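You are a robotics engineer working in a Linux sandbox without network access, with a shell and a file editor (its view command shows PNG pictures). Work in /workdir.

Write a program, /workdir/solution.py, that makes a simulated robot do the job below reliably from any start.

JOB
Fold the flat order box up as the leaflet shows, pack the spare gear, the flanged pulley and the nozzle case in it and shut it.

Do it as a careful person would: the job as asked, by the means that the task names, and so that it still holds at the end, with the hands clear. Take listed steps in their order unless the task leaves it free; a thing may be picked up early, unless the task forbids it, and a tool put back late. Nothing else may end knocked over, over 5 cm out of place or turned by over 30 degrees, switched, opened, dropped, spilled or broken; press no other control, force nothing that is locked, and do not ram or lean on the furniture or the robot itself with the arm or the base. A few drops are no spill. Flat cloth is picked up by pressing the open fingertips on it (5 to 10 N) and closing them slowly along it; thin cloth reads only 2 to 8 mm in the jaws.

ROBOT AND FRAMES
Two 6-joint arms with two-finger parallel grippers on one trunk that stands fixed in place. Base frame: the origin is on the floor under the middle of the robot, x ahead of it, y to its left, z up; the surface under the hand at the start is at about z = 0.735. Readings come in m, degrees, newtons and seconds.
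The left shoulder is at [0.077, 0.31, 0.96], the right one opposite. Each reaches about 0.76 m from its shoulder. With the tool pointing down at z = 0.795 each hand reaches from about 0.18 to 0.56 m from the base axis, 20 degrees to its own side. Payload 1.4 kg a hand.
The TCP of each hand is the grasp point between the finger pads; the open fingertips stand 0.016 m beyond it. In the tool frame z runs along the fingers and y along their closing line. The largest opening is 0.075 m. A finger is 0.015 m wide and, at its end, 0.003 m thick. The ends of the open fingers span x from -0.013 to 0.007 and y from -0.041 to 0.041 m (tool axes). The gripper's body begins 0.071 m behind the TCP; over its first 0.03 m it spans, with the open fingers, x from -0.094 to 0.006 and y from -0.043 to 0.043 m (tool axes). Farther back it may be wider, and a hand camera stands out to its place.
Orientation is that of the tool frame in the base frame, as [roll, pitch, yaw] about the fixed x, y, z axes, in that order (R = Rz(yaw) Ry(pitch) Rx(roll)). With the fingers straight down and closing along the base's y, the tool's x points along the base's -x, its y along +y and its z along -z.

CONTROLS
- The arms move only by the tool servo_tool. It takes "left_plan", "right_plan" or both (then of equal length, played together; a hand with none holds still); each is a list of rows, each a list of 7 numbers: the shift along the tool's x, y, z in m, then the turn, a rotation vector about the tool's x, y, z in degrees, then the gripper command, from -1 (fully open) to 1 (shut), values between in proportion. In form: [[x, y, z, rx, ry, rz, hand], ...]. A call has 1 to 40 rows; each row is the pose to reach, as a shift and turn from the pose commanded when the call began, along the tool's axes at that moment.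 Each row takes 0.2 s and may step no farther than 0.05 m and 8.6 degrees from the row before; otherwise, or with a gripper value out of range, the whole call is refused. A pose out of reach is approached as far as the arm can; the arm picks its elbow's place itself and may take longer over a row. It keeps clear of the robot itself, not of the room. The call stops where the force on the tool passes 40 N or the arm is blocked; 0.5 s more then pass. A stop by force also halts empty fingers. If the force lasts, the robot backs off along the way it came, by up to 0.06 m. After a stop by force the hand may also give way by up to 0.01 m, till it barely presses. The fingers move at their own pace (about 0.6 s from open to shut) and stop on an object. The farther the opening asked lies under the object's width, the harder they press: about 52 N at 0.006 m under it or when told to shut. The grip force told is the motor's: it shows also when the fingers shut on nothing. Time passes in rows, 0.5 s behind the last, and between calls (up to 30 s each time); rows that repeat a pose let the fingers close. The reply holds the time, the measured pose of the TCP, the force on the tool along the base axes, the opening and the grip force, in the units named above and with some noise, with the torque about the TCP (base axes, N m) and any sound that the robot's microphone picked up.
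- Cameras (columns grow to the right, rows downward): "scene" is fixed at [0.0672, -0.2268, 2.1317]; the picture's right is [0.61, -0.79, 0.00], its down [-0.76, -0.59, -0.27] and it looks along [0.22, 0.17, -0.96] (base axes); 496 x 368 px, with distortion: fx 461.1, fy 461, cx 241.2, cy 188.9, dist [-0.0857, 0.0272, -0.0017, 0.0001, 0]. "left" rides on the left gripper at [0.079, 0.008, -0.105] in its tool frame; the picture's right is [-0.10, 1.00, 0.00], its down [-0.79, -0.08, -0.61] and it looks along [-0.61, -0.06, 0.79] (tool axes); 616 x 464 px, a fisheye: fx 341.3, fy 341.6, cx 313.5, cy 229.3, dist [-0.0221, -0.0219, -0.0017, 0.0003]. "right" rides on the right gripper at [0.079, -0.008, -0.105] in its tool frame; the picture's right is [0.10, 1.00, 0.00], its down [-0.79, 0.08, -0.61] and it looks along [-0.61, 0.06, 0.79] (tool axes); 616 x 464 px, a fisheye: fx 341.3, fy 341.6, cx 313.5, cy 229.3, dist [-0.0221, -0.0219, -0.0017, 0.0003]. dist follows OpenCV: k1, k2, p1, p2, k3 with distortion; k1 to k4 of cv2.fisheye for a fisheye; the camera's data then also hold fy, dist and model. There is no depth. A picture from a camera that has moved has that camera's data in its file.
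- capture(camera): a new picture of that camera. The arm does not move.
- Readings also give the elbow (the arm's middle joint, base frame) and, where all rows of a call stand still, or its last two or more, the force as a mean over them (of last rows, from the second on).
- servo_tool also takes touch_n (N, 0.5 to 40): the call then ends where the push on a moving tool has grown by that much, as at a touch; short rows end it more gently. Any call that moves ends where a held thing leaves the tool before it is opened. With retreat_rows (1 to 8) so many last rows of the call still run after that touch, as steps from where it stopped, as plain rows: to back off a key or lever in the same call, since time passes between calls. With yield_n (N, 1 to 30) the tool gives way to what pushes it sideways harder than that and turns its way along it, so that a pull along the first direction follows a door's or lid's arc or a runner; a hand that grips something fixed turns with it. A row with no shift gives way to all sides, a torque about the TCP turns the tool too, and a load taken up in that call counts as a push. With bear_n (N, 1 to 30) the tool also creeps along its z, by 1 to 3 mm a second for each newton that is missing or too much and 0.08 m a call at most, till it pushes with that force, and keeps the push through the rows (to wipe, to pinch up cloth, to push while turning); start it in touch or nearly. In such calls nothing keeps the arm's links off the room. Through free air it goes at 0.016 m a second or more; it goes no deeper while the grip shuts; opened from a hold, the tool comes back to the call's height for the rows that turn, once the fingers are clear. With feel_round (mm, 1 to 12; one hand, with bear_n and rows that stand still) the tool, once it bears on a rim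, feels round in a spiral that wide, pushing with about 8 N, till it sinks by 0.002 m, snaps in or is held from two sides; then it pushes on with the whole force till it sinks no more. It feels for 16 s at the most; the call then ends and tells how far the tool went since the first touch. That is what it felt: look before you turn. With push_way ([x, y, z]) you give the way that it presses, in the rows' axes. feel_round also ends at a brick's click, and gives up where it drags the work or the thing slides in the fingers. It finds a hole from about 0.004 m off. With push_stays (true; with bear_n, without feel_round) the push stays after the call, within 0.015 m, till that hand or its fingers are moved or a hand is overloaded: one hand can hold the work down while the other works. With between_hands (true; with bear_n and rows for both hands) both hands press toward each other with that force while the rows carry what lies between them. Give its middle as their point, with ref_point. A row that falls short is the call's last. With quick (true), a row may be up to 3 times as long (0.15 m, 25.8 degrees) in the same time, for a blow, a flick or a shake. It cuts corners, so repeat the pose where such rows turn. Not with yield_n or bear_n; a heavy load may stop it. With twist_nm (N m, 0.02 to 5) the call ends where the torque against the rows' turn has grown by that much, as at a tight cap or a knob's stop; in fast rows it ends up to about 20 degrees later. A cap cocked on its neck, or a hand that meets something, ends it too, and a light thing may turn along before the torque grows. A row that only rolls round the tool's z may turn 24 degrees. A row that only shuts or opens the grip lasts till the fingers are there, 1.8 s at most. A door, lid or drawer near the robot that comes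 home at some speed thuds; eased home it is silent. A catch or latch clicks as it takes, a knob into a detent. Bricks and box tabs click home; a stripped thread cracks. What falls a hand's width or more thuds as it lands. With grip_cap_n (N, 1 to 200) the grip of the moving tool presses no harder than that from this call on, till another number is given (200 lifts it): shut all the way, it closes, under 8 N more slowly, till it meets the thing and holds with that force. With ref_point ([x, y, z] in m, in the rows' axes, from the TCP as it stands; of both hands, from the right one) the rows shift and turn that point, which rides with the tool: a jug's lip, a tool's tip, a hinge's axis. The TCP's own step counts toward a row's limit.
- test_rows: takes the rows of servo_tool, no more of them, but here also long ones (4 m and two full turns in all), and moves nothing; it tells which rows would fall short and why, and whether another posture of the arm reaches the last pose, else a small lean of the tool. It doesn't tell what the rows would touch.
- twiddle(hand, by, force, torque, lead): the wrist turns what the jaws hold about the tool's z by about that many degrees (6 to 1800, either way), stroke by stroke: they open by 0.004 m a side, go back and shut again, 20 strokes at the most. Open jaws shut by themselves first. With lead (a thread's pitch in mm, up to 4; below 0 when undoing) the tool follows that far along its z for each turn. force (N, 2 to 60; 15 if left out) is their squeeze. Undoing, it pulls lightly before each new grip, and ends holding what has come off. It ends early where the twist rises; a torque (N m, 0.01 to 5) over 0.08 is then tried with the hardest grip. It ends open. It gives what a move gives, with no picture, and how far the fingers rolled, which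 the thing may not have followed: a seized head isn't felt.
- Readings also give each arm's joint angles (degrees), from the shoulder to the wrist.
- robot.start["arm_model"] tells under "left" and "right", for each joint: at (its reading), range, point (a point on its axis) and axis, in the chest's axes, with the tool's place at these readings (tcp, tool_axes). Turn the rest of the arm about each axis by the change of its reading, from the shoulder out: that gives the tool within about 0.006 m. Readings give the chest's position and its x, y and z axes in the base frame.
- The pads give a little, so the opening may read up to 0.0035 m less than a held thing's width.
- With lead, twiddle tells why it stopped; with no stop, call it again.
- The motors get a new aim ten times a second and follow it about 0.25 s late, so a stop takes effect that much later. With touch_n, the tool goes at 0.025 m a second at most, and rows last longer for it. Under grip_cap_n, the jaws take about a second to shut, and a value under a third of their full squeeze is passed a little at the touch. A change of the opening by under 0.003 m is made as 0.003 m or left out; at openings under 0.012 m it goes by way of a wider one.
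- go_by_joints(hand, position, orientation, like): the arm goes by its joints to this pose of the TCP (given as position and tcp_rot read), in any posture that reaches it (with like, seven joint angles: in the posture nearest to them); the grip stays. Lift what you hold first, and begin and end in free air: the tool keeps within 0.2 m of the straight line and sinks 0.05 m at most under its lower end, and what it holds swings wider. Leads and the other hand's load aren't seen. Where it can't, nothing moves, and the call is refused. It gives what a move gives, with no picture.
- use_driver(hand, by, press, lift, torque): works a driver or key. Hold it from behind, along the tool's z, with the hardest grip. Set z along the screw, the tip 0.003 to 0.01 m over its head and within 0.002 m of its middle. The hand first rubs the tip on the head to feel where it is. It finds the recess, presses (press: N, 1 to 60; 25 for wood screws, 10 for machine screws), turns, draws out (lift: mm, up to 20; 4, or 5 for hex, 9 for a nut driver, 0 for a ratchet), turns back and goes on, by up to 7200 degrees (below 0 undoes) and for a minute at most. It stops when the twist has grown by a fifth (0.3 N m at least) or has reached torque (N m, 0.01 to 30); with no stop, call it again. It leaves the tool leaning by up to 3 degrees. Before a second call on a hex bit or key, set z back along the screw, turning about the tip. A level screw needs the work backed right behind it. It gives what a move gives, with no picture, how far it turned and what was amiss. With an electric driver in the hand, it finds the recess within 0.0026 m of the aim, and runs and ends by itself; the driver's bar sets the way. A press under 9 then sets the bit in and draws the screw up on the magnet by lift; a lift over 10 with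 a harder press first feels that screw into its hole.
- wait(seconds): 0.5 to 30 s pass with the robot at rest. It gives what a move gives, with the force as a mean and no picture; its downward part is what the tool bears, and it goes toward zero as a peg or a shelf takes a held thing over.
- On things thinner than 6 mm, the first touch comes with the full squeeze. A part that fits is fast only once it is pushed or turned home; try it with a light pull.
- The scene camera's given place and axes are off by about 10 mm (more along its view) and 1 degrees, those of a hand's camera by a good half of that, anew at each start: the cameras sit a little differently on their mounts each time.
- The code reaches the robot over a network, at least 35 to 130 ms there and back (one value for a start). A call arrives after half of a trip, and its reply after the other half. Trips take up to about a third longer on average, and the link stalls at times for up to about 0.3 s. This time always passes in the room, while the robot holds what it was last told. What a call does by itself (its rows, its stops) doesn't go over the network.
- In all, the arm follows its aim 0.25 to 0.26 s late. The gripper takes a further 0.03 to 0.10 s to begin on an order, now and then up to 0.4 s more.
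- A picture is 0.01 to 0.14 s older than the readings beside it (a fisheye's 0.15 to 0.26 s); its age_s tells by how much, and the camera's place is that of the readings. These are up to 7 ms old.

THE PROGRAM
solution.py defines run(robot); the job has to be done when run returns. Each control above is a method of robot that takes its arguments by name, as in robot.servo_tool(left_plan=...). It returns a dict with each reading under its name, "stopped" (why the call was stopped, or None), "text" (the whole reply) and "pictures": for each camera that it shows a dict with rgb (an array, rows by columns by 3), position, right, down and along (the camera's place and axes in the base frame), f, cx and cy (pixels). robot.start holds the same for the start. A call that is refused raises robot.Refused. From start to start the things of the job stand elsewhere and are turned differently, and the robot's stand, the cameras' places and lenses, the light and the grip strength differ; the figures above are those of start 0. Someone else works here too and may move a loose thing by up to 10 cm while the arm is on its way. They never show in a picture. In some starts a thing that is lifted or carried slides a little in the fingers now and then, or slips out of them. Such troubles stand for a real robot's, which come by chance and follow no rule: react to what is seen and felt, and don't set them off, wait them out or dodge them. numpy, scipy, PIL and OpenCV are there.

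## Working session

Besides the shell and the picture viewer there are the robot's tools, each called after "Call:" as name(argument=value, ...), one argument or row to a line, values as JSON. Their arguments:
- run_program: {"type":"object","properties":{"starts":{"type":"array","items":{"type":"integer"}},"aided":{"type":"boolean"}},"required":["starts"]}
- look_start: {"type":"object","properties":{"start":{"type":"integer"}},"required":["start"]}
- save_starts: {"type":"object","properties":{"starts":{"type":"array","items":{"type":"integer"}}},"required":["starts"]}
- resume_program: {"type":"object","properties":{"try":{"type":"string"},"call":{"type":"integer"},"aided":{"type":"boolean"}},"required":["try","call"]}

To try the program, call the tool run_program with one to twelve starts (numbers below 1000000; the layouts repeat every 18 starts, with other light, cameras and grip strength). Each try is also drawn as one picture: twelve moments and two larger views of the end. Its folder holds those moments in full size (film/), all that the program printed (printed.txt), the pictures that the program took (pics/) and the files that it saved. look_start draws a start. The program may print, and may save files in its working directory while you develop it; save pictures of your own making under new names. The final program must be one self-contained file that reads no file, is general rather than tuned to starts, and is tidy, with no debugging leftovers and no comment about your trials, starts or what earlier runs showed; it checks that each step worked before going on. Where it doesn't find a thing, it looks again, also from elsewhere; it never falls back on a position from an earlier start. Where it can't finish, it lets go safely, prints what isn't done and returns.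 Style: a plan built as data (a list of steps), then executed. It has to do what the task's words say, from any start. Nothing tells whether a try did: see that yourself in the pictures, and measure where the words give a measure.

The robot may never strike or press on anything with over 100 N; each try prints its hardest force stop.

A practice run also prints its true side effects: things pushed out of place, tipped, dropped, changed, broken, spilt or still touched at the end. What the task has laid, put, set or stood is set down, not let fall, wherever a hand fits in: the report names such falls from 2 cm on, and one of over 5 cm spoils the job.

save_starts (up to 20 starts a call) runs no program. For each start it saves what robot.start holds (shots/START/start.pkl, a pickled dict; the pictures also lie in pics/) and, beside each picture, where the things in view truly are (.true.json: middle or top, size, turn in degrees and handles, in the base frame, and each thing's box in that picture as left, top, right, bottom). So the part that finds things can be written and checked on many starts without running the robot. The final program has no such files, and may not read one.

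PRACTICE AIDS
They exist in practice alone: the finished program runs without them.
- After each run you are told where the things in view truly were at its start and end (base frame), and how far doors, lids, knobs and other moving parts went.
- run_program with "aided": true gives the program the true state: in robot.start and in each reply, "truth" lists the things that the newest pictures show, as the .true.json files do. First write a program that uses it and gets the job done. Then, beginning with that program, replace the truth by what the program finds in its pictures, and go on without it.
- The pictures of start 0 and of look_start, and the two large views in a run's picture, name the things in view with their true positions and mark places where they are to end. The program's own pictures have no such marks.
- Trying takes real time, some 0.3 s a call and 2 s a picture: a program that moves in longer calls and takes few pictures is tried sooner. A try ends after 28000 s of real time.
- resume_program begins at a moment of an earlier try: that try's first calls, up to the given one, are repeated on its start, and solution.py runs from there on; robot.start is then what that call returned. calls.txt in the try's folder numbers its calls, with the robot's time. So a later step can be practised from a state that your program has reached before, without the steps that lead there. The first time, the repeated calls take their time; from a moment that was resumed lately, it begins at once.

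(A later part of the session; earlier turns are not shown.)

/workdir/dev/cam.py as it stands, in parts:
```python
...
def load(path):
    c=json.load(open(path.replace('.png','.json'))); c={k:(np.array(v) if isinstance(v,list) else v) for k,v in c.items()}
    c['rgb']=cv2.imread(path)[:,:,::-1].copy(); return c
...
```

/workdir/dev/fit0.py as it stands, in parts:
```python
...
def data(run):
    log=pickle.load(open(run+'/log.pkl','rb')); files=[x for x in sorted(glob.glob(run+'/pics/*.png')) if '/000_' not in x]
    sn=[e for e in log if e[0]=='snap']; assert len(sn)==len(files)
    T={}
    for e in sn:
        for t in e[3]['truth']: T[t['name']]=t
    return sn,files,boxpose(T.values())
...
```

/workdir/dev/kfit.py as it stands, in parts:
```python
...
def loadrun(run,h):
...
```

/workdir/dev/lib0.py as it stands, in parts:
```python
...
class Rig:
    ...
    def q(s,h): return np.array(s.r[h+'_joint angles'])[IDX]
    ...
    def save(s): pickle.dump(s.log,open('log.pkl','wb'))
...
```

View /workdir/start0/pics/000_scene.png

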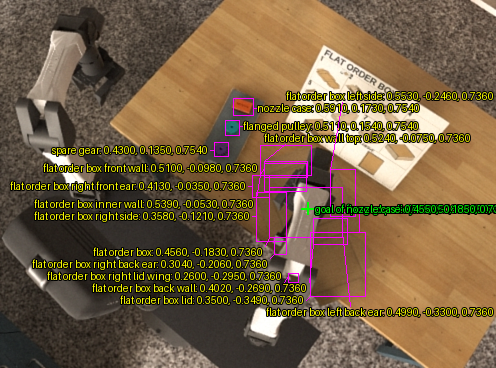

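```bash
cd /workdir; ls runs/002_start3/pics runs/012_start3/pics | head -60; cat dev/fit0.py dev/cam.py dev/mont.py dev/p2.py; cat shots/3/pics/000_right.true.json | head -c 3500
```

```text
runs/002_start3/pics:
000_left.json
000_left.png
000_right.json
000_right.png
000_scene.json
000_scene.png
002_right.json
002_right.png
004_right.json
004_right.png
006_right.json
006_right.png
009_right.json
009_right.png
011_right.json
011_right.png
013_right.json
013_right.png
016_right.json
016_right.png
018_scene.json
018_scene.png

runs/012_start3/pics:
000_left.json
000_left.png
000_right.json
000_right.png
000_scene.json
000_scene.png
005_right.json
005_right.png
009_right.json
009_right.png
013_right.json
013_right.png
017_right.json
017_right.png
021_right.json
021_right.png
025_right.json
025_right.png
028_right.json
028_right.png
032_right.json
032_right.png
036_right.json
036_right.png
040_right.json
040_right.png
043_right.json
043_right.png
047_right.json
047_right.png
051_right.json
051_right.png
056_right.json
056_right.png
060_right.json
import sys,glob; sys.path.insert(0,'/workdir/dev')
from cam import *
from kin import *
from scipy.optimize import least_squares
from scipy.ndimage import gaussian_filter1d
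np.set_printoptions(precision=4,suppress=True,linewidth=200)
def mir(L): return L+[[(-x,y) for x,y in l][::-1] for l in L]
CREASE=[[(-.088,y),(.088,y)] for y in (-.0765,.0765,.1245)]+[[(-.08,.2665),(.08,.2665)]]+mir([[(.0915,-.07),(.0915,.07)],[(.098,-.073),(.136,-.073)],[(.098,.0735),(.136,.0735)],[(.087,.135),(.087,.255)]])
OUT=[[(-.032,-.1777),(.032,-.1777)],[(.068,.305),(-.068,.305)]]+mir([[(.036,-.1815),(.066,-.1815)],[(.07,-.1777),(.085,-.1777)],[(.0867,-.175),(.089,-.137)],[(.097,-.1324),(.128,-.1324),(.1382,-.113),(.1382,-.075)],[(.1394,-.072),(.1394,.072)],[(.1373,.076),(.1373,.110),(.1265,.1295),(.105,.1295)],[(.107,.144),(.117,.159),(.1256,.175),(.1256,.244),(.089,.2578)],[(.0805,.268),(.0705,.303)]])
def samples(L,step):
    P=[];T=[]
    for l in L:
        for a,b in zip(l[:-1],l[1:]):
            a,b=np.array(a),np.array(b); d=np.linalg.norm(b-a); n=max(1,int(round(d/step)))
            for k in range(n): P.append(a+(b-a)*(k+.5)/n); T.append((b-a)/d)
    P=np.array(P);T=np.array(T)
    return np.c_[P,np.full(len(P),.003)],np.c_[T,0*T[:,0]],np.c_[T[:,1],-T[:,0],0*T[:,0]]
def feats(c):
    L=np.log(cv2.GaussianBlur(c['rgb'].astype(np.float32),(0,0),0.7)+3)
    ch=L[...,0]-L[...,2]; g=L.mean(-1)
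    ref=np.percentile(ch[ch>0.3],50) if (ch>0.3).any() else 1
    ok=cv2.erode(((ch>0.45*ref)&(L[...,1]-L[...,2]>0.12)).astype(np.uint8),np.ones((3,3)))
    return np.dstack([ch,g,ok]).astype(np.float32)
def withpose(c,p,R):
    d=dict(c); d['position']=p; d['right'],d['down'],d['along']=R.T; return d
def match(c,F,P,T,N,kind,rng,half=0.004):
    st=max(rng/24,0.0004); s=np.arange(-rng-0.005,rng+0.005+1e-9,st); t=np.linspace(-half,half,5)
    Q=P[:,None,None]+s[None,:,None,None]*N[:,None,None]+t[None,None,:,None]*T[:,None,None]
    uv=project(c,Q).astype(np.float32).reshape(len(P),-1,2)
    V=cv2.remap(F,uv[...,0],uv[...,1],cv2.INTER_LINEAR).reshape(len(P),len(s),5,3)
    ok=V[...,2].min(2)>0.99; V=V.mean(2)
    if kind=='out': r=gaussian_filter1d(V[...,0],max(0.001/st,1),1,order=1)*max(0.001/st,1)*2.5; thr=0.04
    else: r=gaussian_filter1d(V[...,1],0.0015/st,1,order=2)*(0.0015/st)**2*3; thr=0.025
    k=int(0.003/st)+1; ok=cv2.erode(ok.astype(np.uint8),np.ones((1,2*k+1)))>0
    r=r*ok; w=(np.abs(s)<=rng)*np.exp(-0.5*(s/rng)**2)
    i=np.clip((r*w).argmax(1),1,len(s)-2); a=np.arange(len(P)); r0,r1,r2=r[a,i-1],r[a,i],r[a,i+1]
    good=(r1>thr)&(r1>=r0)&(r1>=r2)&(r0>0)&(r2>0)
    off=s[i]+st*0.5*(r0-r2)/np.minimum(r0-2*r1+r2,-1e-9)
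    return good,off,ok[:,len(s)//2]
def fit(c,F,p,R,ranges=(0.03,0.02,0.012,0.007,0.004,0.003),model=None,prior=(0.02,0.08)):
    S=model or [('out',samples(OUT,0.008)),('cr',samples(CREASE,0.008))]
    p0,R0=p,R
    for rng in ranges:
        cc=withpose(c,p,R); A=[];U=[];Nn=[];vis=0
        for kind,(P,T,N) in S:
            if kind=='cr' and rng>0.025: continue
            g,off,v=match(cc,F,P,T,N,kind,rng); vis+=v.sum()
            Q=P[g]+N[g]*off[g,None]; u=project(cc,Q); t=project(cc,Q+T[g]*1e-4)-u; t/=np.linalg.norm(t,axis=1)[:,None]
            A.append(P[g]);U.append(u);Nn.append(np.c_[t[:,1],-t[:,0]])
        A,U,Nn=map(np.vstack,(A,U,Nn))
        def res(x):
            RR=Rot.from_rotvec(x[3:]).as_matrix()@R
            return np.r_[((project(withpose(c,p+x[:3],RR),A)-U)*Nn).sum(1),(p+x[:3]-p0)/prior[0]*sc,Rot.from_matrix(RR@R0.T).as_rotvec()/prior[1]*sc]
        sc=max(0.7,rng*300)
        o=least_squares(res,np.zeros(6),loss='cauchy',f_scale=sc,x_scale=[.01]*3+[.03]*3)
        p,R=p+o.x[:3],Rot.from_rotvec(o.x[3:]).as_matrix()@R
    r=o.fun[:-6]
    return p,R,dict(n=len(r),vis=vis,inl=int((np.abs(r)<1.5).sum()),med=float(np.median(np.abs(r))) if len(r) else 9,A=A,U=U,N=Nn,H=o.jac.T@o.jac)
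def boxpose(T):
    T={t['name'][15:]:t for t in T if t['name'].startswith('flat order box')}
    loc={'':(0,0),'right side':(.1155,0),'left side':(-.1155,0),'front wall':(0,-.1005),'back wall':(0,.1005),'lid':(0,.1953),'inner wall':(0,-.1548),'lid flap':(0,.2866),'wall top':(0,-.1278)}
    A=np.array([v for k,v in loc.items() if k in T]);B=np.array([T[k]['centre'][:2] for k in loc if k in T])
    a=A@[1,1j];b=B@[1,1j]; r=((b-b.mean())*np.conj(a-a.mean())).sum(); r/=abs(r); c=b.mean()-r*a.mean()
    return np.array([c.real,c.imag,0.735]),np.degrees(np.angle(r))
def data(run):
    log=pickle.load(open(run+'/log.pkl','rb')); files=[x for x in sorted(glob.glob(run+'/pics/*.png')) if '/000_' not in x]
    sn=[e for e in log if e[0]=='snap']; assert len(sn)==len(files)
    T={}
    for e in sn:
        for t in e[3]['truth']: T[t['name']]=t
    return sn,files,boxpose(T.values())
if __name__=='__main__':
  for run in sorted(glob.glob('/workdir/runs/012_*')):
    sn,files,(c0,yaw)=data(run); B=rod([0,0,1],np.radians(yaw)); out=[]; print(run,c0,yaw)
    for e,f in zip(sn,files):
        if e[1]=='scene': continue
        c=load(f); F=feats(c); Rc=Rot.from_matrix(np.array([c['right'],c['down'],c['along']]).T).as_matrix()
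        pn,Rn=B.T@(c['position']-c0),B.T@Rc
        p,R,i=fit(c,F,pn,Rn)
        out.append((e[1],f,p,R,i))
        print(e[1][0],f[-13:-10],i['vis'],i['n'],i['inl'],'%.2f'%i['med'],np.round(Rn.T@(p-pn)*1e3,1),np.round(Rot.from_matrix(Rn.T@R).as_rotvec(degrees=True),1))
    pickle.dump(out,open(run+'/fits.pkl','wb'))
import numpy as np, cv2, json
def load(path):
    c=json.load(open(path.replace('.png','.json'))); c={k:(np.array(v) if isinstance(v,list) else v) for k,v in c.items()}
    c['rgb']=cv2.imread(path)[:,:,::-1].copy(); return c
def project(c,P):
    Q=(np.asarray(P)-c['position'])@np.array([c['right'],c['down'],c['along']]).T
    k=c['dist']
    if c['model']=='fisheye':
        r=np.hypot(Q[...,0],Q[...,1])+1e-12; t=np.arctan2(r,Q[...,2]); t2=t*t
        s=t*(1+t2*(k[0]+t2*(k[1]+t2*(k[2]+t2*k[3]))))/r
        x,y=Q[...,0]*s,Q[...,1]*s
    else:
        a,b=Q[...,0]/Q[...,2],Q[...,1]/Q[...,2]; r2=a*a+b*b
        g=1+r2*(k[0]+r2*(k[1]+r2*k[4]))
        x=a*g+2*k[2]*a*b+k[3]*(r2+2*a*a); y=b*g+k[2]*(r2+2*b*b)+2*k[3]*a*b
    return np.stack([c['f']*x+c['cx'],c['fy']*y+c['cy']],-1)
def ortho(c,o,yaw,xr,yr,z,res):
    xs=np.arange(xr[0],xr[1],res); ys=np.arange(yr[0],yr[1],res)
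    Y,X=np.meshgrid(ys,xs); a=np.radians(yaw)
    P=np.stack([o[0]+X*np.cos(a)-Y*np.sin(a),o[1]+X*np.sin(a)+Y*np.cos(a),X*0+z],-1)
    uv=project(c,P).astype(np.float32)
    return cv2.remap(c['rgb'],uv[...,0],uv[...,1],cv2.INTER_CUBIC)
import sys,cv2,glob,numpy as np
# usage: mont.py run [cols] [filter...]   montage of the program's pictures
run=glob.glob('/workdir/runs/%03d_*'%int(sys.argv[1]))[0]; cols=int(sys.argv[2]) if len(sys.argv)>2 else 3
f=[x for x in sorted(glob.glob(run+'/pics/*.png')) if '/000_' not in x]
if len(sys.argv)>3:
    a=sys.argv[3]
    if ':' in a: i,j=a.split(':'); f=f[int(i or 0):int(j) if j else None]
    else: f=[x for x in f if any(k in x.split('/')[-1] for k in sys.argv[3:])]
ims=[]
for n in f:
    im=cv2.imread(n)
    if 'scene' not in n: im=im[::-1,::-1]
    im=cv2.resize(im,(616,464)).copy(); cv2.putText(im,n.split('/')[-1][:-4],(5,455),0,0.7,(0,255,255),2); ims.append(im)
while len(ims)%cols: ims.append(ims[0]*0)
m=np.vstack([np.hstack(ims[i:i+cols]) for i in range(0,len(ims),cols)])
s=min(1,1850/m.shape[1],1400/m.shape[0]); cv2.imwrite('/workdir/m0.png',cv2.resize(m,None,fx=s,fy=s,interpolation=cv2.INTER_AREA))
def run(robot):
    G=Rig(robot); W=G.W
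    b=G.T['flat order box']
    R=ori(0,0,0); t=R[:,2]*0.016
    p=W(0,0.06,0.003)
    G.go('right',p-t+[0,0,0.05],R,1)
    G.go('right',p-t+[0,0,-0.005],v=0.01,tag='press')
    for k in range(12):
        d=np.array([0.374,-0.2,0])-W(0,0,0); d[2]=0
        if np.linalg.norm(d)<0.004: break
        G.go('right',G.cmd['right'][0]+d*min(1,0.04/np.linalg.norm(d))+[0,0,-0.0005],v=0.01,tag='drag')
    G.go('right',G.meas('right')[0]+[0,0,0.05],v=0.01,tag='drag')
    G.snap('scene')
    G.go('right',[0.26,-0.35,0.9],ori(0,0,0))
    p=W(-0.02,-0.065,0.003); R=ori(azim('left',p),30,0); t=R[:,2]*0.016
    G.play({'left':G.line('left',[([0.42,0.1,0.95],R,1),(p-t+[0,0,0.05],R,1)])})
    G.go('left',p-t+[0,0,-0.03],tag='hold',v=0.01)
    G.snap('left')
    b=G.T['flat order box']
    R=ori(b['yaw']-180,22,90); w=0.07
    s=np.sign(-R[0,1]); t=R[:,2]*0.016+s*R[:,1]*w/2
    G.go('right',W(0.155,0.05,0.10)-t,R,grip(w))
    G.go('right',W(0.155,0.05,-0.02)-t,R,v=0.01)
    G.snap('right')
    for x,z in [(0.135,-0.02),(0.125,-0.015),(0.12,-0.005),(0.115,0.005),(0.11,0.01),(0.105,0.015)]:
        G.go('right',W(x,0.05,z)-t,tag='up',v=0.004)
    G.snap('right')
    G.go('right',W(0.155,0.05,0.015)-t,tag='rel',v=0.01)
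    for x,z in [(0.12,0.012),(0.11,0.015),(0.10,0.015),(0.09,0.02),(0.08,0.02)]:
        G.go('right',W(x,0.05,z)-t,tag='up',v=0.004)
    G.snap('right'); G.snap('scene')
    G.go('right',W(0.155,0.05,0.02)-t)
    for k in range(3):
        G.note(robot.wait(seconds=3)); print(G.angles())
    G.snap('right'); G.snap('scene'); print(G.angles())
    G.save()
{"time_s": 0.0, "things": [{"name": "flat order box", "centre": [0.489, -0.182, 0.736], "size": [0.183, 0.153, 0.003], "yaw": 177.0, "tilt": 0, "foot_top_z": [0.735, 0.738], "box": [200, 133, 339, 279]}, {"name": "spare gear", "centre": [0.403, 0.12, 0.754], "size": [0.043, 0.043, 0.016], "yaw": -78.0, "tilt": 0, "foot_top_z": [0.746, 0.762], "box": [492, 191, 526, 227]}, {"name": "flat order box inside", "top": [0.489, -0.184, 0.738], "size": [0.156, 0.116], "yaw": 177.0}, {"name": "flanged pulley", "centre": [0.484, 0.138, 0.754], "size": [0.044, 0.044, 0.017], "yaw": -78.0, "tilt": 0, "foot_top_z": [0.746, 0.763], "box": [476, 243, 509, 275]}, {"name": "nozzle case", "centre": [0.565, 0.156, 0.754], "size": [0.06, 0.038, 0.017], "yaw": -74.0, "tilt": 0, "foot_top_z": [0.746, 0.763]}, {"name": "flat order box right side", "centre": [0.373, -0.176, 0.736], "moves": "turns", "axis": [0.05, 1.0, 0.0], "pivot": [0.397, -0.177, 0.736], "now": 0.0, "shut_open": [90.0, 0.0], "box": [203, 93, 349, 167]}, {"name": "flat order box right front ear", "centre": [0.379, -0.074, 0.736], "handles": [[0.385, -0.051, 0.736]], "moves": "turns", "axis": [1.0, -0.05, 0.0], "pivot": [0.377, -0.103, 0.736], "now": -0.0, "shut_open": [90.0, 0.0], "box": [336, 126, 398, 175]}, {"name": "flat order box right back ear", "centre": [0.368, -0.276, 0.736], "handles": [[0.371, -0.297, 0.736]], "moves": "turns", "axis": [-1.0, 0.05, 0.0], "pivot":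 [0.369, -0.249, 0.736], "now": 0.0, "shut_open": [90.0, 0.0], "box": [159, 92, 210, 140]}, {"name": "flat order box front wall", "centre": [0.494, -0.082, 0.736], "moves": "turns", "axis": [1.0, -0.05, 0.0], "pivot": [0.493, -0.106, 0.736], "now": -0.0, "shut_open": [90.0, 0.0], "box": [304, 165, 381, 285]}, {"name": "flat order box wall top", "centre": [0.496, -0.054, 0.736], "moves": "turns", "axis": [1.0, -0.05, 0.0], "pivot": [0.496, -0.058, 0.736], "now": -0.0, "shut_open": [90.0, 0.0], "box": [338, 176, 385, 284]}, {"name": "flat order box inner wall", "centre": [0.497, -0.028, 0.736], "handles": [[0.498, -0.012, 0.736]], "moves": "turns", "axis": [1.0, -0.05, 0.0], "pivot": [0.496, -0.051, 0.736], "now": 0.0, "shut_open": [90.0, 0.0], "box": [342, 178, 420, 288]}, {"name": "flat order box back wall", "centre": [0.483, -0.283, 0.736], "moves": "turns", "axis": [-1.0, 0.05, 0.0], "pivot": [0.485, -0.259, 0.736], "now": -0.0, "shut_open": [90.0, 0.0], "box": [160, 128, 204, 225]}, {"name": "flat order box right lid wing", "centre": [0.373, -0.376, 0.736], "handles": [[0.358, -0.386, 0.736]], "moves": "turns", "axis": [0.05, 1.0, 0.0], "pivot": [0.391, -0.374, 0.736], "now": 0.0, "shut_open": [90.0, 0.0], "box": [72, 78, 167, 147]}, {"name": "flat order box lid", "centre": [0.478, -0.378, 0.736], "moves": "turns", "axis": [-1.0, 0.05, 0.0], "pivot": [0.482, -0.307, 0.736], "now": 0.0, "shut_open": [90.0, 0.0], "box": [63, 106, 173, 244]}, {"name": "flat order box left side", "centre": [0.604, -0.189, 0.736], "moves": "turns", "axis": [-0.05, -1.0, 0.0], "pivot": [0.58, -0.187, 0.736], "now": 0.0, "shut_open": [90.0, 0.0], "box": [211, 260, 303, 300]}, {"name": "flat order box left front ear", "centre": [0.61, -0.087, 0.736], "handles": [[0.601, -0.063, 0.736]], "moves":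 "turns", "axis": [1.0, -0.05, 0.0], "pivot": [0.609, -0.116, 0.736], "now": -0.0, "shut_open": [90.0, 0.0], "box": [295, 279, 342, 303]}]}
```

```bash
cd /workdir; python3 dev/mont.py 2 3; cp m0.png m1.png; python3 - <<'E'
import cv2
im=cv2.imread('runs/002_start3/pics/009_right.png')[::-1,::-1]
cv2.imwrite('m2.png',cv2.resize(im,None,fx=2.5,fy=2.5,interpolation=cv2.INTER_CUBIC))
E
```

```text
(no output)
```

View /workdir/m1.png

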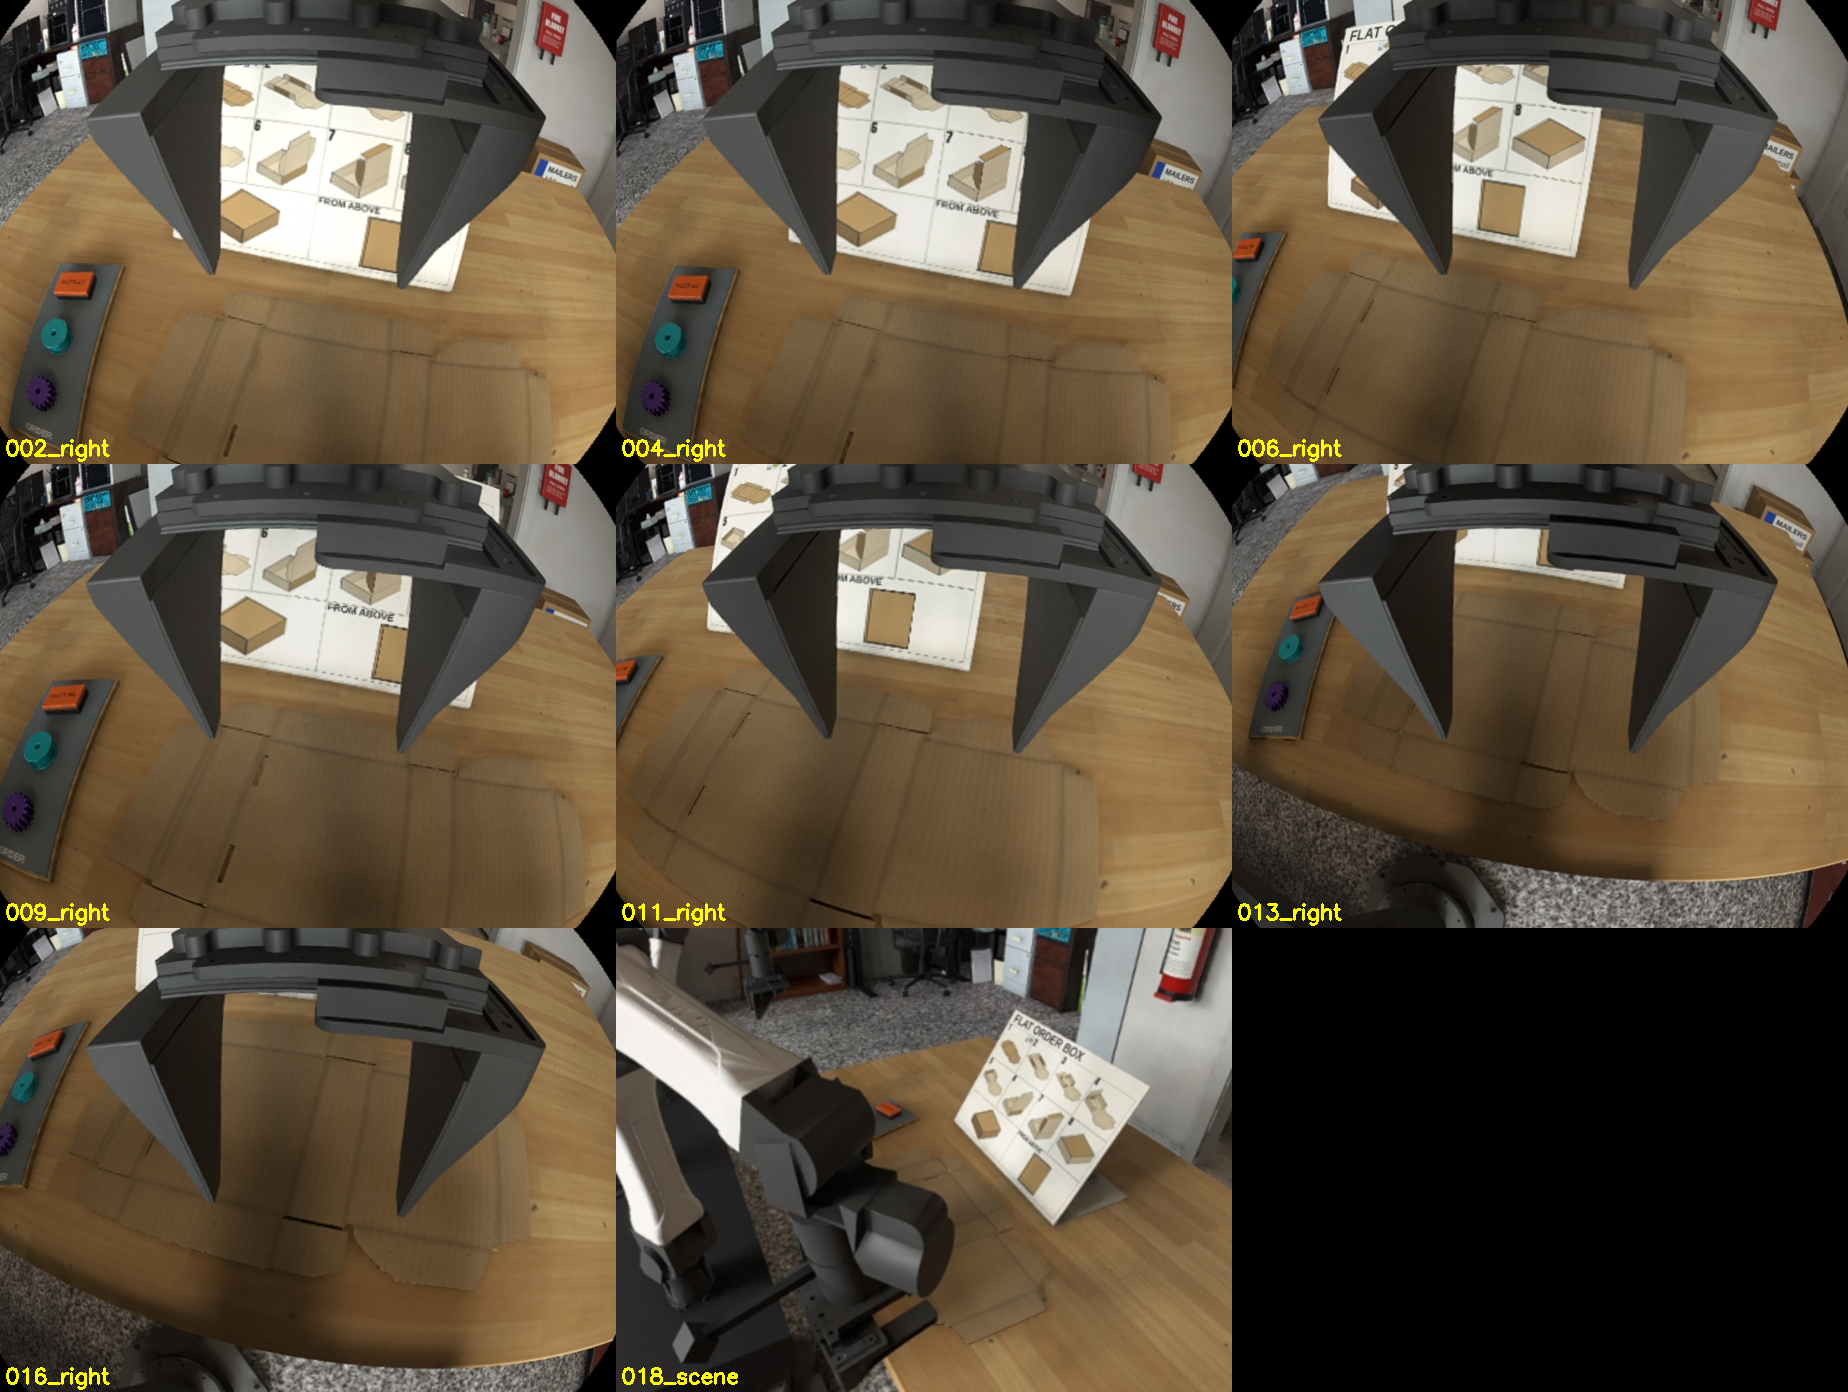

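```bash
cd /workdir; cat dev/kfit.py dev/avg.py dev/p3.py; python3 -c "import mujoco" ; python3 - <<'E'
import pickle,pprint
s=pickle.load(open('shots/3/start.pkl','rb'))
print(s.keys()); pprint.pprint(s['arm_model']['right'],width=200,compact=True)
print({k:(v if k!='rgb' else v.shape) for k,v in s['pictures']['right'].items()})
E
```

```text
from fit0 import *
MASS=[(1,0.5,1.5),(2,0.5,1.0)]
def grav(a,q):
    p,R,P,Ax=a.fk(q,True)
    pts=[(1,(P[1]+P[2])/2,1.47),(2,(P[2]+P[3])/2,0.98),(3,P[4],0.47),(4,P[5],0.40),(5,p+R@[-0.035,0,-0.10],0.6)]
    return np.array([sum(Ax[j]@np.cross(c-P[j],[0,0,-9.81*m]) for k,c,m in pts if k>=j) for j in range(6)])
def loadrun(run,h):
    st=pickle.load(open('/workdir/shots/%s/start.pkl'%run.split('start')[-1],'rb')); a=Arm(st,h)
    sn,files,(c0,yaw)=data(run); B=rod([0,0,1],np.radians(yaw)); fits={x[1]:x for x in pickle.load(open(run+'/fits.pkl','rb'))}
    log=pickle.load(open(run+'/log.pkl','rb')); mv=[e for i,e in enumerate(log[:-1]) if log[i+1][0]=='snap']
    D=[]; qprev=None
    for e,f,m in zip(sn,files,mv):
        if e[1]!=h: continue
        r=e[2]; c=load(f); _,_,p,R,i=fits[f]
        pm=np.array(r[h+'_position']); Rm=Rot.from_euler('xyz',r[h+'_tcp_rot'],degrees=True).as_matrix()
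        Rc=Rot.from_matrix(np.array([c['right'],c['down'],c['along']]).T).as_matrix()
        q,_=a.ik(pm,Rm,np.array(r[h+'_joint angles'])[IDX]); qc,_=a.ik(*m[1],q)
        if qprev is None: qprev=a.at
        if i['inl']>80: D.append(dict(q=q,qc=qc,dq=q-qprev,g=grav(a,q),mp=Rm.T@(c['position']-pm),mR=Rm.T@Rc,p=c0+B@p,R=B@R,c=c,i=i,f=f,w=r[h+'_gripper_width']))
        qprev=q
    return a,D,c0,B
if __name__=='__main__':
  for run in sorted(glob.glob('/workdir/runs/012_*')):
   for h in ('right','left'):
    a,D,c0,B=loadrun(run,h); mp=np.median([d['mp'] for d in D],0); mR=Rot.from_matrix([d['mR'] for d in D]).mean().as_matrix()
    print(run[-7:],h,len(D),mp,np.std([d['mp'] for d in D],0))
    for mode in ('off','off+flex','off+flex+lash','off+flex+lash+dir','off+flex+lash+base','off+flex+lash+gain'):
        def model(x,d):
            q=d['q']+x[:6]
            if 'flex' in mode: q=q+x[12:18]*d['g']
            if 'lash' in mode: q=q+x[18:24]*np.tanh(d['g']/0.05)
            if 'dir' in mode: q=q-x[24:30]*np.sign(d['dq'])
            if 'gain' in mode: q=q+x[24:30]*(d['q']-[30,40,90,20,90,0])/57.3
            p,R=a.fk(q); p,R=p+R@(mp+x[6:9]*1e-3),R@mR@Rot.from_rotvec(x[9:12],degrees=True).as_matrix()
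            if 'base' in mode: Q=Rot.from_rotvec(x[27:30],degrees=True).as_matrix(); p,R=Q@(p-a.pt[0])+a.pt[0]+x[24:27]*1e-3,Q@R
            return p,R
        def errs(x):
            E=[]
            for d in D:
                p,R=model(x,d); tip=d['p']+d['R']@(mR.T@([0,0,0.016]-mp)); tm=p+R@(mR.T@([0,0,0.016]-mp))
                E.append(np.r_[(tm-tip)*1e3,Rot.from_matrix(R@d['R'].T).as_rotvec(degrees=True)])
            return np.array(E)
        sig=np.r_[[3]*6,[5]*3,[1]*3,[1]*6,[1]*6,[3]*6]
        o=least_squares(lambda x:np.r_[(errs(x)*[1,1,1,4,4,4]).ravel()/0.7,x/sig],np.zeros(30),loss='soft_l1')
        print('  %-20s'%mode,'rms',errs(o.x).std(0).round(2),'off',o.x[:6].round(1),'cam',o.x[6:12].round(1)); 
        if 'flex' in mode: print(' '*22,'flex',o.x[12:18].round(2),'lash',o.x[18:24].round(2),'x',o.x[24:].round(2))
from fit0 import *
res=0.0003; xr=(-0.01,0.15); yr=(-0.19,0.32)
acc=0;wt=0
for run in sorted(glob.glob('/workdir/runs/012_*')):
    for h,f,p,R,i in pickle.load(open(run+'/fits.pkl','rb')):
        if i['inl']<90: continue
        c=withpose(load(f),p,R); F=feats(c); F[...,1]-=cv2.GaussianBlur(F[...,1]*F[...,2],(0,0),12)/(cv2.GaussianBlur(F[...,2],(0,0),12)+1e-6); F[...,0]-=np.median(F[...,0][F[...,2]>0])
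        for sg in (1,-1):
            Y,X=np.meshgrid(np.arange(*yr,res),np.arange(*xr,res)); P=np.stack([sg*X,Y,X*0+.003],-1)
            uv=project(c,P).astype(np.float32); V=cv2.remap(F,uv[...,0],uv[...,1],cv2.INTER_LINEAR)
            d=np.linalg.norm(P-p,axis=-1); w=(V[...,2]>0.99)*(p[2]/d)**4/d**2
            acc=acc+V[...,:2]*w[...,None]; wt=wt+w
A=acc/wt[...,None]
n=lambda a,lo,hi: cv2.cvtColor(np.clip((a-lo)/(hi-lo)*255,0,255).astype(np.uint8),cv2.COLOR_GRAY2BGR)
ims=[n(A[...,0],-0.1,0.3),n(A[...,1],-0.25,0.1)]
for im in ims:
    for y in np.arange(-0.18,0.32,0.01):
        for x in np.arange(0,0.15,0.01): cv2.circle(im,(int(round((y-yr[0])/res)),int(round((x-xr[0])/res))),1,(0,0,255),-1)
        if round(y*100)%2==0: cv2.putText(im,'%d'%round(y*1000),(int((y-yr[0])/res)-12,20),0,0.45,(0,255,0),1)
    for x in np.arange(0,0.15,0.01): cv2.putText(im,'%d'%round(x*1000),(0,int((x-xr[0])/res)+4),0,0.45,(0,255,0),1)
cv2.imwrite('/workdir/m0.png',np.vstack(ims)); np.save('/workdir/dev/avg.npy',A)
from scipy.signal import find_peaks
def prof(ch,x0,x1,y0,y1,order):
    a=A[int((x0-xr[0])/res):int((x1-xr[0])/res),int((y0-yr[0])/res):int((y1-yr[0])/res),ch]
    ax=0 if x1-x0<y1-y0 else 1; v=a.mean(1-ax if False else ax); o=(y0 if ax==0 else x0); lo=(yr[0] if ax==0 else xr[0]); o=lo+int((o-lo)/res)*res
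    r=gaussian_filter1d(v,3,order=order); r=np.abs(r) if order==1 else r
    pk,_=find_peaks(r,height=r.max()*0.3); return np.round((o+pk*res)*1e3,1)
print('creases y',prof(1,0.0,0.025,-0.17,0.3,2)); print('edges y',prof(0,0.0,0.025,-0.189,0.319,1))
print('ear creases',prof(1,0.1,0.13,-0.1,0.1,2),'ear ends',prof(0,0.1,0.115,-0.15,0.14,1))
for y in (-0.16,-0.1,0,0.09,0.21,0.285): print(y,'x crease',prof(1,0.02,0.149,y-.008,y+.008,2),'edge',prof(0,0.02,0.149,y-.008,y+.008,1))
print('slot',prof(0,0.04,0.055,-0.09,-0.05,1),prof(0,0,0.085,-0.0715,-0.0685,1))
def run(robot):
    G=Rig(robot); W=G.W; rng=np.random.default_rng(1)
    def campose(h,p,R): return p+R@[0.079,0,-0.105],R@[-0.61,0,0.79],R@[-0.79,0,-0.61]
    def pick(h):
        while True:
            if h=='right': p=np.array([rng.uniform(0.3,0.6),rng.uniform(-0.4,-0.05),rng.uniform(0.79,0.98)]); tl=rng.uniform(-15,40)
            else: p=np.array([rng.uniform(0.3,0.58),rng.uniform(-0.2,0.05),rng.uniform(0.80,0.98)]); tl=rng.uniform(10,50)
            R=Rz(azim(h,p))@Rx(rng.uniform(-30,30))@ori(0,tl,rng.uniform(-100,100))
            q,e=G.arm[h].ik(p,R,[20,30,100,30,90,0])
            if e>1e-4 or G.arm[h].margin(q)<8 or q[2]<25: continue
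            c,a,d=campose(h,p,R); v=a-0.35*d
            if v[2]>-0.3 or c[2]<0.84: continue
            x=c+v*(0.735-c[2])/v[2]
            if np.linalg.norm((x-W(0,0.04,0))[:2])<0.09: return p,R,q
    def goj(h,q,g):
        a=G.arm[h]; q0,_=a.ik(*G.cmd[h],G.q(h)); n=int(np.abs(q-q0).max()/4)+2
        while True:
            P=[a.fk(q0+(q-q0)*k/n) for k in range(n+1)]
            if max(np.linalg.norm(rv(P[k][1].T@P[k+1][1])) for k in range(n))<8 and max(np.linalg.norm(P[k][0]-P[k+1][0]) for k in range(n))<0.035: break
            n+=1
        lo=min(x[0][2] for x in P)
        if lo<0.785: return False
        G.play({h:[(p,R,g) for p,R in P[1:]]}); return True
    for h,park in (('right',[-40,0,100,70,90,0]),('left',[-20,0,100,70,90,0])):
        if h=='right': goj('left',np.array([-20,0,100,70,90,0.]),-1)
        k=0
        while k<22:
            p,R,q=pick(h)
            if goj(h,q,[-1,-1,1,0][k%4]): robot.wait(seconds=0.5); G.snap(h); k+=1
        goj(h,np.array(park,float),-1)
    G.snap('scene')
    G.save()
dict_keys(['stopped', 'text', 'time', 'left_position', 'left_tcp_rot', 'left_ft_force', 'left_wrist_torque', 'left_gripper_width', 'left_grasp_force', 'left_joint angles', 'left_elbow', 'right_position', 'right_tcp_rot', 'right_ft_force', 'right_wrist_torque', 'right_gripper_width', 'right_grasp_force', 'right_joint angles', 'right_elbow', 'chest position', 'chest axes', 'pictures', 'arm_model'])
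{'at': [29.83, 13.42, 0.0, 91.39, 74.8, 89.71, 29.88],
 'axis': [[0.0, 0.0, 1.0], [-0.4975, 0.8675, 0.0], [0.0, 0.0, 0.0], [-0.4975, 0.8675, 0.0], [-0.4975, 0.8675, 0.0], [-0.8675, -0.4974, -0.0069], [0.0035, 0.0078, -1.0]],
 'point': [[0.06, -0.3, -0.0409], [0.0773, -0.29, 0.0], [0.0773, -0.29, 0.0], [0.1305, -0.2596, 0.2568], [0.3493, -0.1341, 0.2522], [0.384, -0.1142, 0.1785], [0.3498, -0.1336, 0.1429]],
 'range': [[-148.0, 173.0], [-88.0, 118.0], [0.0, 0.0], [2.0, 175.0], [-88.0, 88.0], [2.0, 178.0], [-118.0, 118.0]],
 'slides': [False, False, False, False, False, False, False],
 'tcp': [0.3063, -0.1325, 0.0117],
 'tool_axes': [[-1.0, 0.0008, -0.0034], [0.0008, 1.0, 0.0078], [0.0035, 0.0078, -1.0]]}
{'position': array([ 0.2274, -0.141 ,  1.0772]), 'right': array([-0.096 ,  0.9954,  0.0065]), 'down': array([0.7847, 0.0717, 0.6157]), 'along': array([ 0.6124,  0.0642, -0.788 ]), 'f': 341.3, 'cx': 313.5, 'cy': 229.3, 'fy': 341.6, 'dist': array([-0.0221, -0.0219, -0.0017,  0.0003]), 'model': 'fisheye', 'age_s': 0.23, 'rgb': (464, 616, 3)}
```

```bash
cd /workdir; python3 -c "import mujoco; print(mujoco.__version__)" 2>&1 | tail -1; python3 -m pip list 2>/dev/null | head -40; which gcc g++ cc; python3 - <<'E'
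import sys; sys.path.insert(0,'dev')
from fit0 import *
for run in sorted(glob.glob('runs/012_*')):
    sn,files,_=data(run)
    for h in ('right','left'):
        ims=[cv2.imread(f) for e,f in zip(sn,files) if e[1]==h and e[2][h+'_gripper_width']>0.07]
        ims2=[cv2.imread(f) for e,f in zip(sn,files) if e[1]==h and e[2][h+'_gripper_width']<0.01]
        np.save('/tmp/%s_%s.npy'%(run.split('start')[-1],h),np.array([np.median(ims,0),np.median(ims2,0)]).astype(np.uint8))
m=np.vstack([np.hstack([np.load('/tmp/%s_%s.npy'%(s,h))[k][::-1,::-1] for s in (3,7,12)]) for h,k in (('right',0),('right',1),('left',0))])
cv2.imwrite('m0.png',np.clip(m*1.5,0,255).astype(np.uint8))
E
```

```text
3.10.0which: no gcc in (/usr/local/sbin:/usr/local/bin:/usr/sbin:/usr/bin:/sbin:/bin)
which: no g++ in (/usr/local/sbin:/usr/local/bin:/usr/sbin:/usr/bin:/sbin:/bin)
which: no cc in (/usr/local/sbin:/usr/local/bin:/usr/sbin:/usr/bin:/sbin:/bin)
```

View /workdir/m0.png

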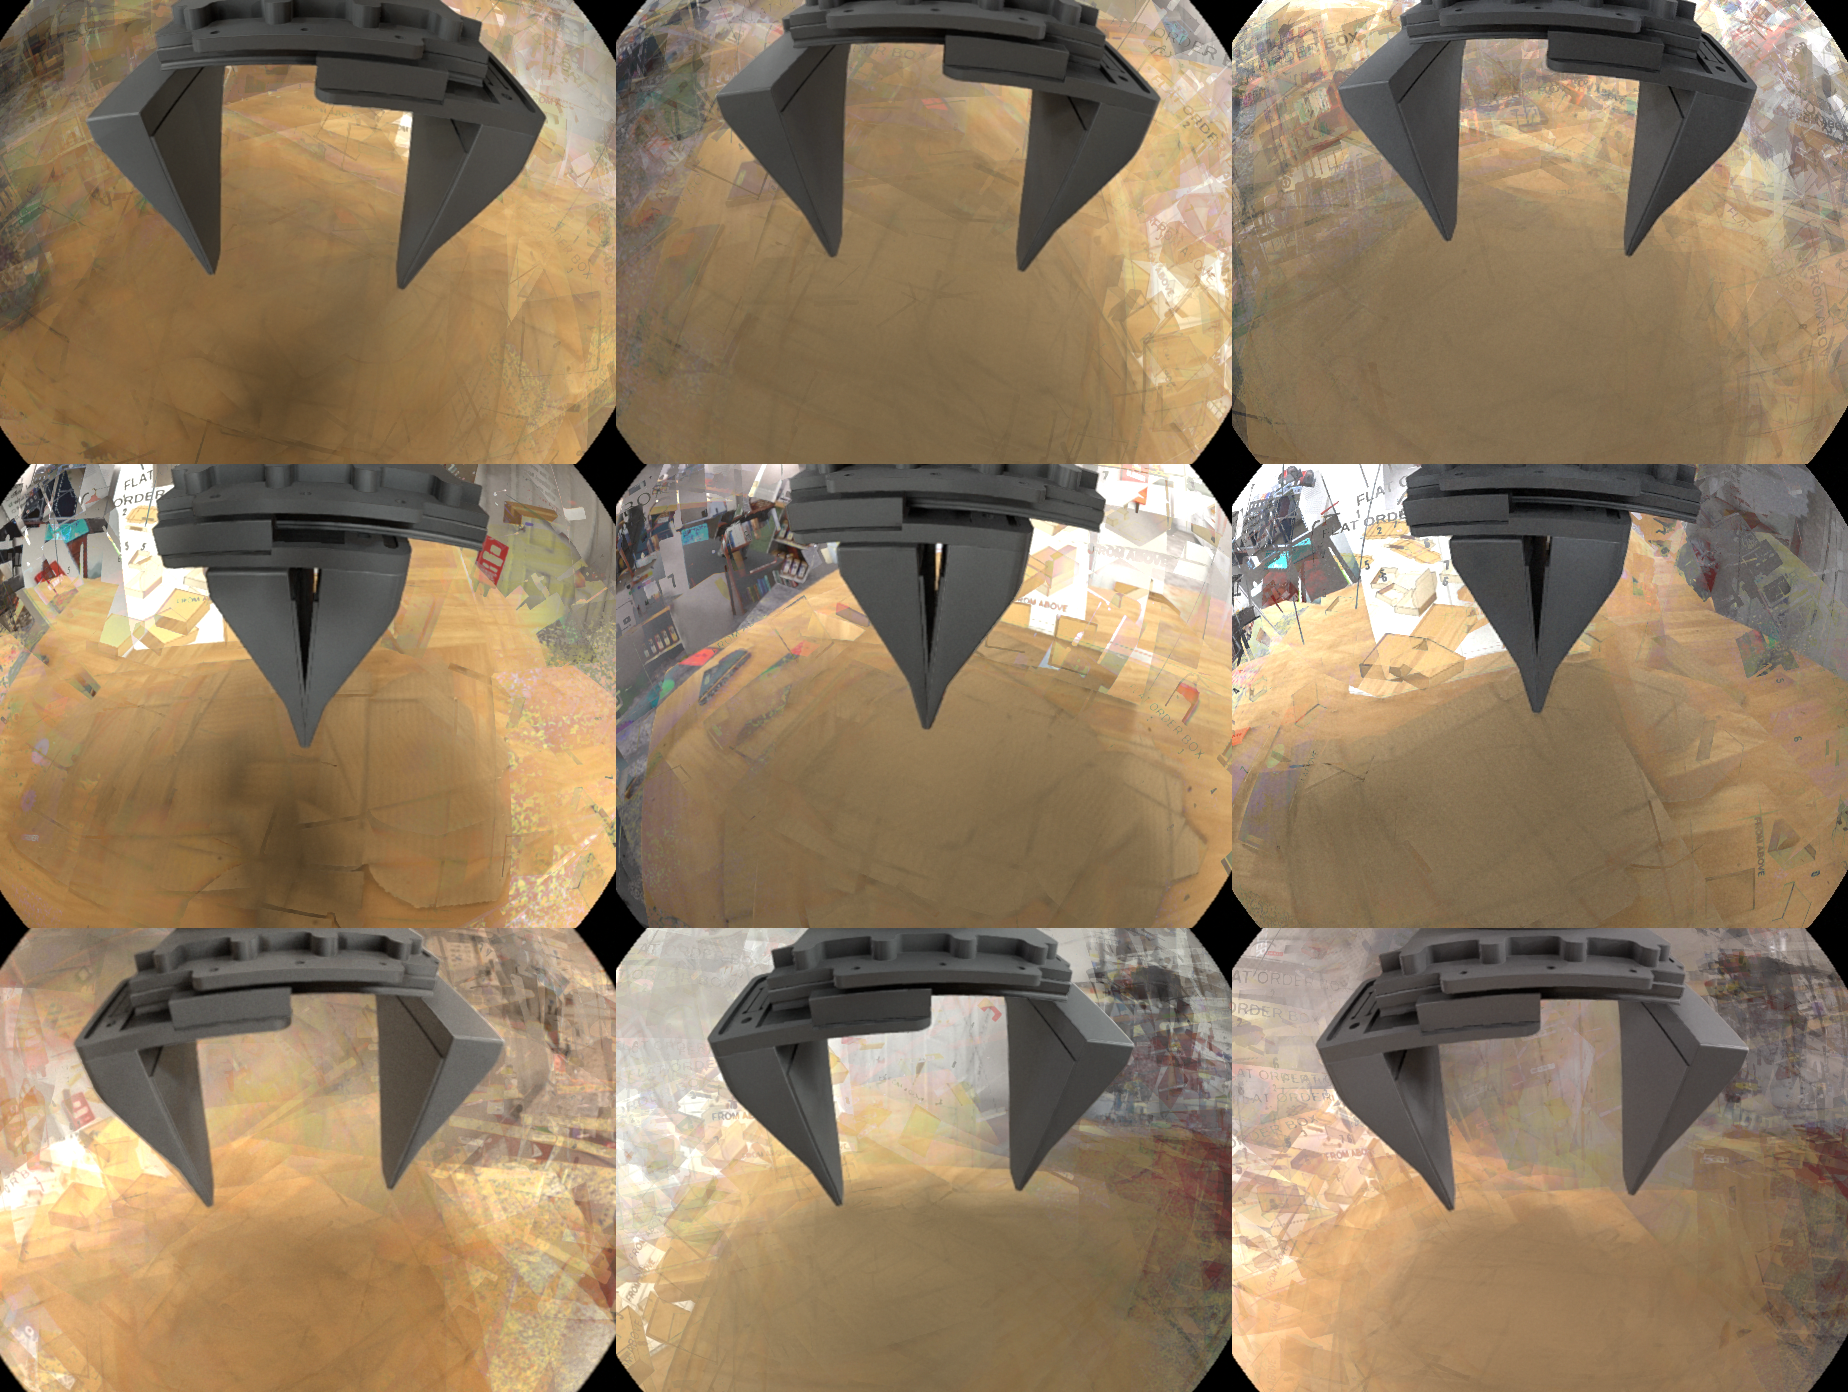

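```bash
cd /workdir; cat > dev/fr.py <<'E'
from kfit import *
import matplotlib; matplotlib.use('Agg'); import matplotlib.pyplot as plt
fig,ax=plt.subplots(6,6,figsize=(18,13)); r=0
for run in sorted(glob.glob('/workdir/runs/012_*')):
  for h in ('right','left'):
    a,D,c0,B=loadrun(run,h)
    e=np.array([d['qc']-d['q'] for d in D]); g=np.array([d['g'] for d in D]); dq=np.array([d['dq'] for d in D]); q=np.array([d['q'] for d in D])
    out=[]
    for j in range(6):
        s=np.sign(dq[:,j]); ok=np.abs(dq[:,j])>2
        ax[r,j].scatter(g[ok,j] if j else q[ok,j],e[ok,j],c=s[ok],cmap='bwr'); ax[r,j].grid()
        A=np.c_[s*0+1,s,g[:,j],s*np.abs(g[:,j])][ok]
        x=np.linalg.lstsq(np.vstack([A,np.diag([0,0,.3,.3])]),np.r_[e[ok,j],0,0,0,0],rcond=None)[0]; out.append('%s %.2f'%(x.round(2),(A@x-e[ok,j]).std()))
    print(run[-7:],h,' '.join(out)); r+=1
plt.tight_layout(); plt.savefig('/workdir/m0.png',dpi=80)
E
cd dev; python3 fr.py; python3 kfit.py | grep -A1 -E "^(_|s|t)|base" | cut -c1-200
```

```text
start12 right 22 [ 0.0791 -0.0075 -0.1058] [0.0004 0.0004 0.0002]
  off                  rms [2.42 1.77 3.09 0.35 0.28 0.18] off [ 0.9 -2.   3.2 -4.3  1.2 -1.3] cam [ 7.8 -1.3 -1.7  0.6  0.2  0.1]
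--
  off+flex+lash+base   rms [0.59 1.22 0.67 0.27 0.25 0.19] off [ 0.2 -0.9  1.  -3.4  1.4 -1.7] cam [7.4 0.1 5.6 0.6 0.4 0. ]
                       flex [-0.    0.12  0.    0.74  1.08 -0.01] lash [-0.   -0.09  0.1   0.03  0.13  0.13] x [-8.59  0.34  1.06  0.57 -1.23  0.23]
--
start12 left 19 [ 0.0796  0.0074 -0.1054] [0.0003 0.0005 0.0005]
  off                  rms [2.11 1.68 2.22 0.37 0.31 0.21] off [ 1.9 -0.5  1.5 -3.7  3.   1.6] cam [-0.3  1.6 -9.4 -0.4  0.2 -0.2]
--
  off+flex+lash+base   rms [1.02 0.79 0.81 0.18 0.18 0.23] off [ 0.3  0.1  0.8 -3.   1.7  1. ] cam [ 0.4  3.5 -5.7 -0.3  0.2 -0.3]
                       flex [ 0.    0.07 -0.11 -0.03 -0.9   0.01] lash [-0.    0.01  0.09 -0.24  0.18  0.13] x [-11.71  -3.22   1.57  -0.11  -1.09  -0.28]
--
_start3 right 21 [ 0.0786 -0.0077 -0.1055] [0.0005 0.0008 0.0003]
  off                  rms [3.3  2.09 1.33 0.57 0.45 0.23] off [ 0.6  0.5 -1.4  2.3  1.8 -3.7] cam [-4.  -0.4  7.8 -0.8  0.8  0.2]
--
  off+flex+lash+base   rms [1.13 1.46 1.19 0.52 0.34 0.18] off [ 0.2 -0.1  0.4  1.2  1.7 -3.8] cam [-4.  -0.4  4.4 -0.9  0.7  0.2]
                       flex [0.   0.11 0.14 0.91 0.3  0.02] lash [ 0.   -0.01  0.04  0.01  0.33  0.35] x [12.32  2.75 -1.34  0.4  -1.71  0.24]
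--
_start3 left 19 [ 0.079   0.0082 -0.105 ] [0.0007 0.0005 0.0003]
  off                  rms [2.01 1.43 1.72 0.24 0.44 0.27] off [ 0.1 -0.1  1.1 -1.1  0.3 -1.6] cam [ 1.9 -1.4 -3.7  0.  -0.3  0.2]
--
  off+flex+lash+base   rms [1.37 0.84 1.   0.28 0.31 0.17] off [-0.3 -0.6  2.5 -1.3 -0.9 -1.7] cam [ 2.4 -0.8 -4.1 -0.1 -0.2  0.1]
                       flex [ 0.    0.1  -0.17  0.19 -0.03  0.01] lash [ 0.   -0.06  0.22 -0.13  0.19  0.16] x [-1.53 -6.8  -0.55 -0.15 -1.43  0.35]
--
_start7 right 22 [ 0.0789 -0.008  -0.1054] [0.0004 0.0006 0.0003]
  off                  rms [1.12 1.66 1.46 0.67 0.5  0.23] off [-1.  -0.3  0.4 -0.2 -1.9  0.8] cam [ 2.1  3.1  6.8 -0.7  0.2 -0. ]
--
  off+flex+lash+base   rms [1.07 1.31 1.25 0.51 0.32 0.2 ] off [-0.1 -0.6  0.5 -0.1 -1.9  1.6] cam [ 2.2  2.9  5.3 -0.7  0.1 -0. ]
                       flex [-0.    0.1   0.02  0.31  0.59  0.02] lash [-0.   -0.06  0.05  0.14  0.12  0.33] x [ 3.84 -5.95 -3.47  0.25 -1.02 -0.05]
--
_start7 left 20 [ 0.0792  0.0083 -0.1051] [0.0004 0.0004 0.0003]
  off                  rms [0.91 1.07 1.03 0.16 0.16 0.2 ] off [-0.6 -0.1  0.6  0.6 -0.6  0.9] cam [ 1.4  4.1 -1.3 -0.1  0.1 -0.4]
--
  off+flex+lash+base   rms [0.73 0.88 0.61 0.11 0.12 0.14] off [-0.3 -1.   0.8  0.5 -1.1  1.3] cam [ 1.7  4.7 -1.4 -0.1  0.2 -0.4]
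                       flex [-0.    0.07 -0.05  0.5  -0.5   0.  ] lash [-0.   -0.11  0.09  0.05  0.17  0.26] x [ 1.46 -0.17 -3.48  0.41 -0.6   0.27]Traceback (most recent call last):
  File "/workdir/dev/fr.py", line 2, in <module>
    import matplotlib; matplotlib.use('Agg'); import matplotlib.pyplot as plt
    ^^^^^^^^^^^^^^^^^
ModuleNotFoundError: No module named 'matplotlib'
```

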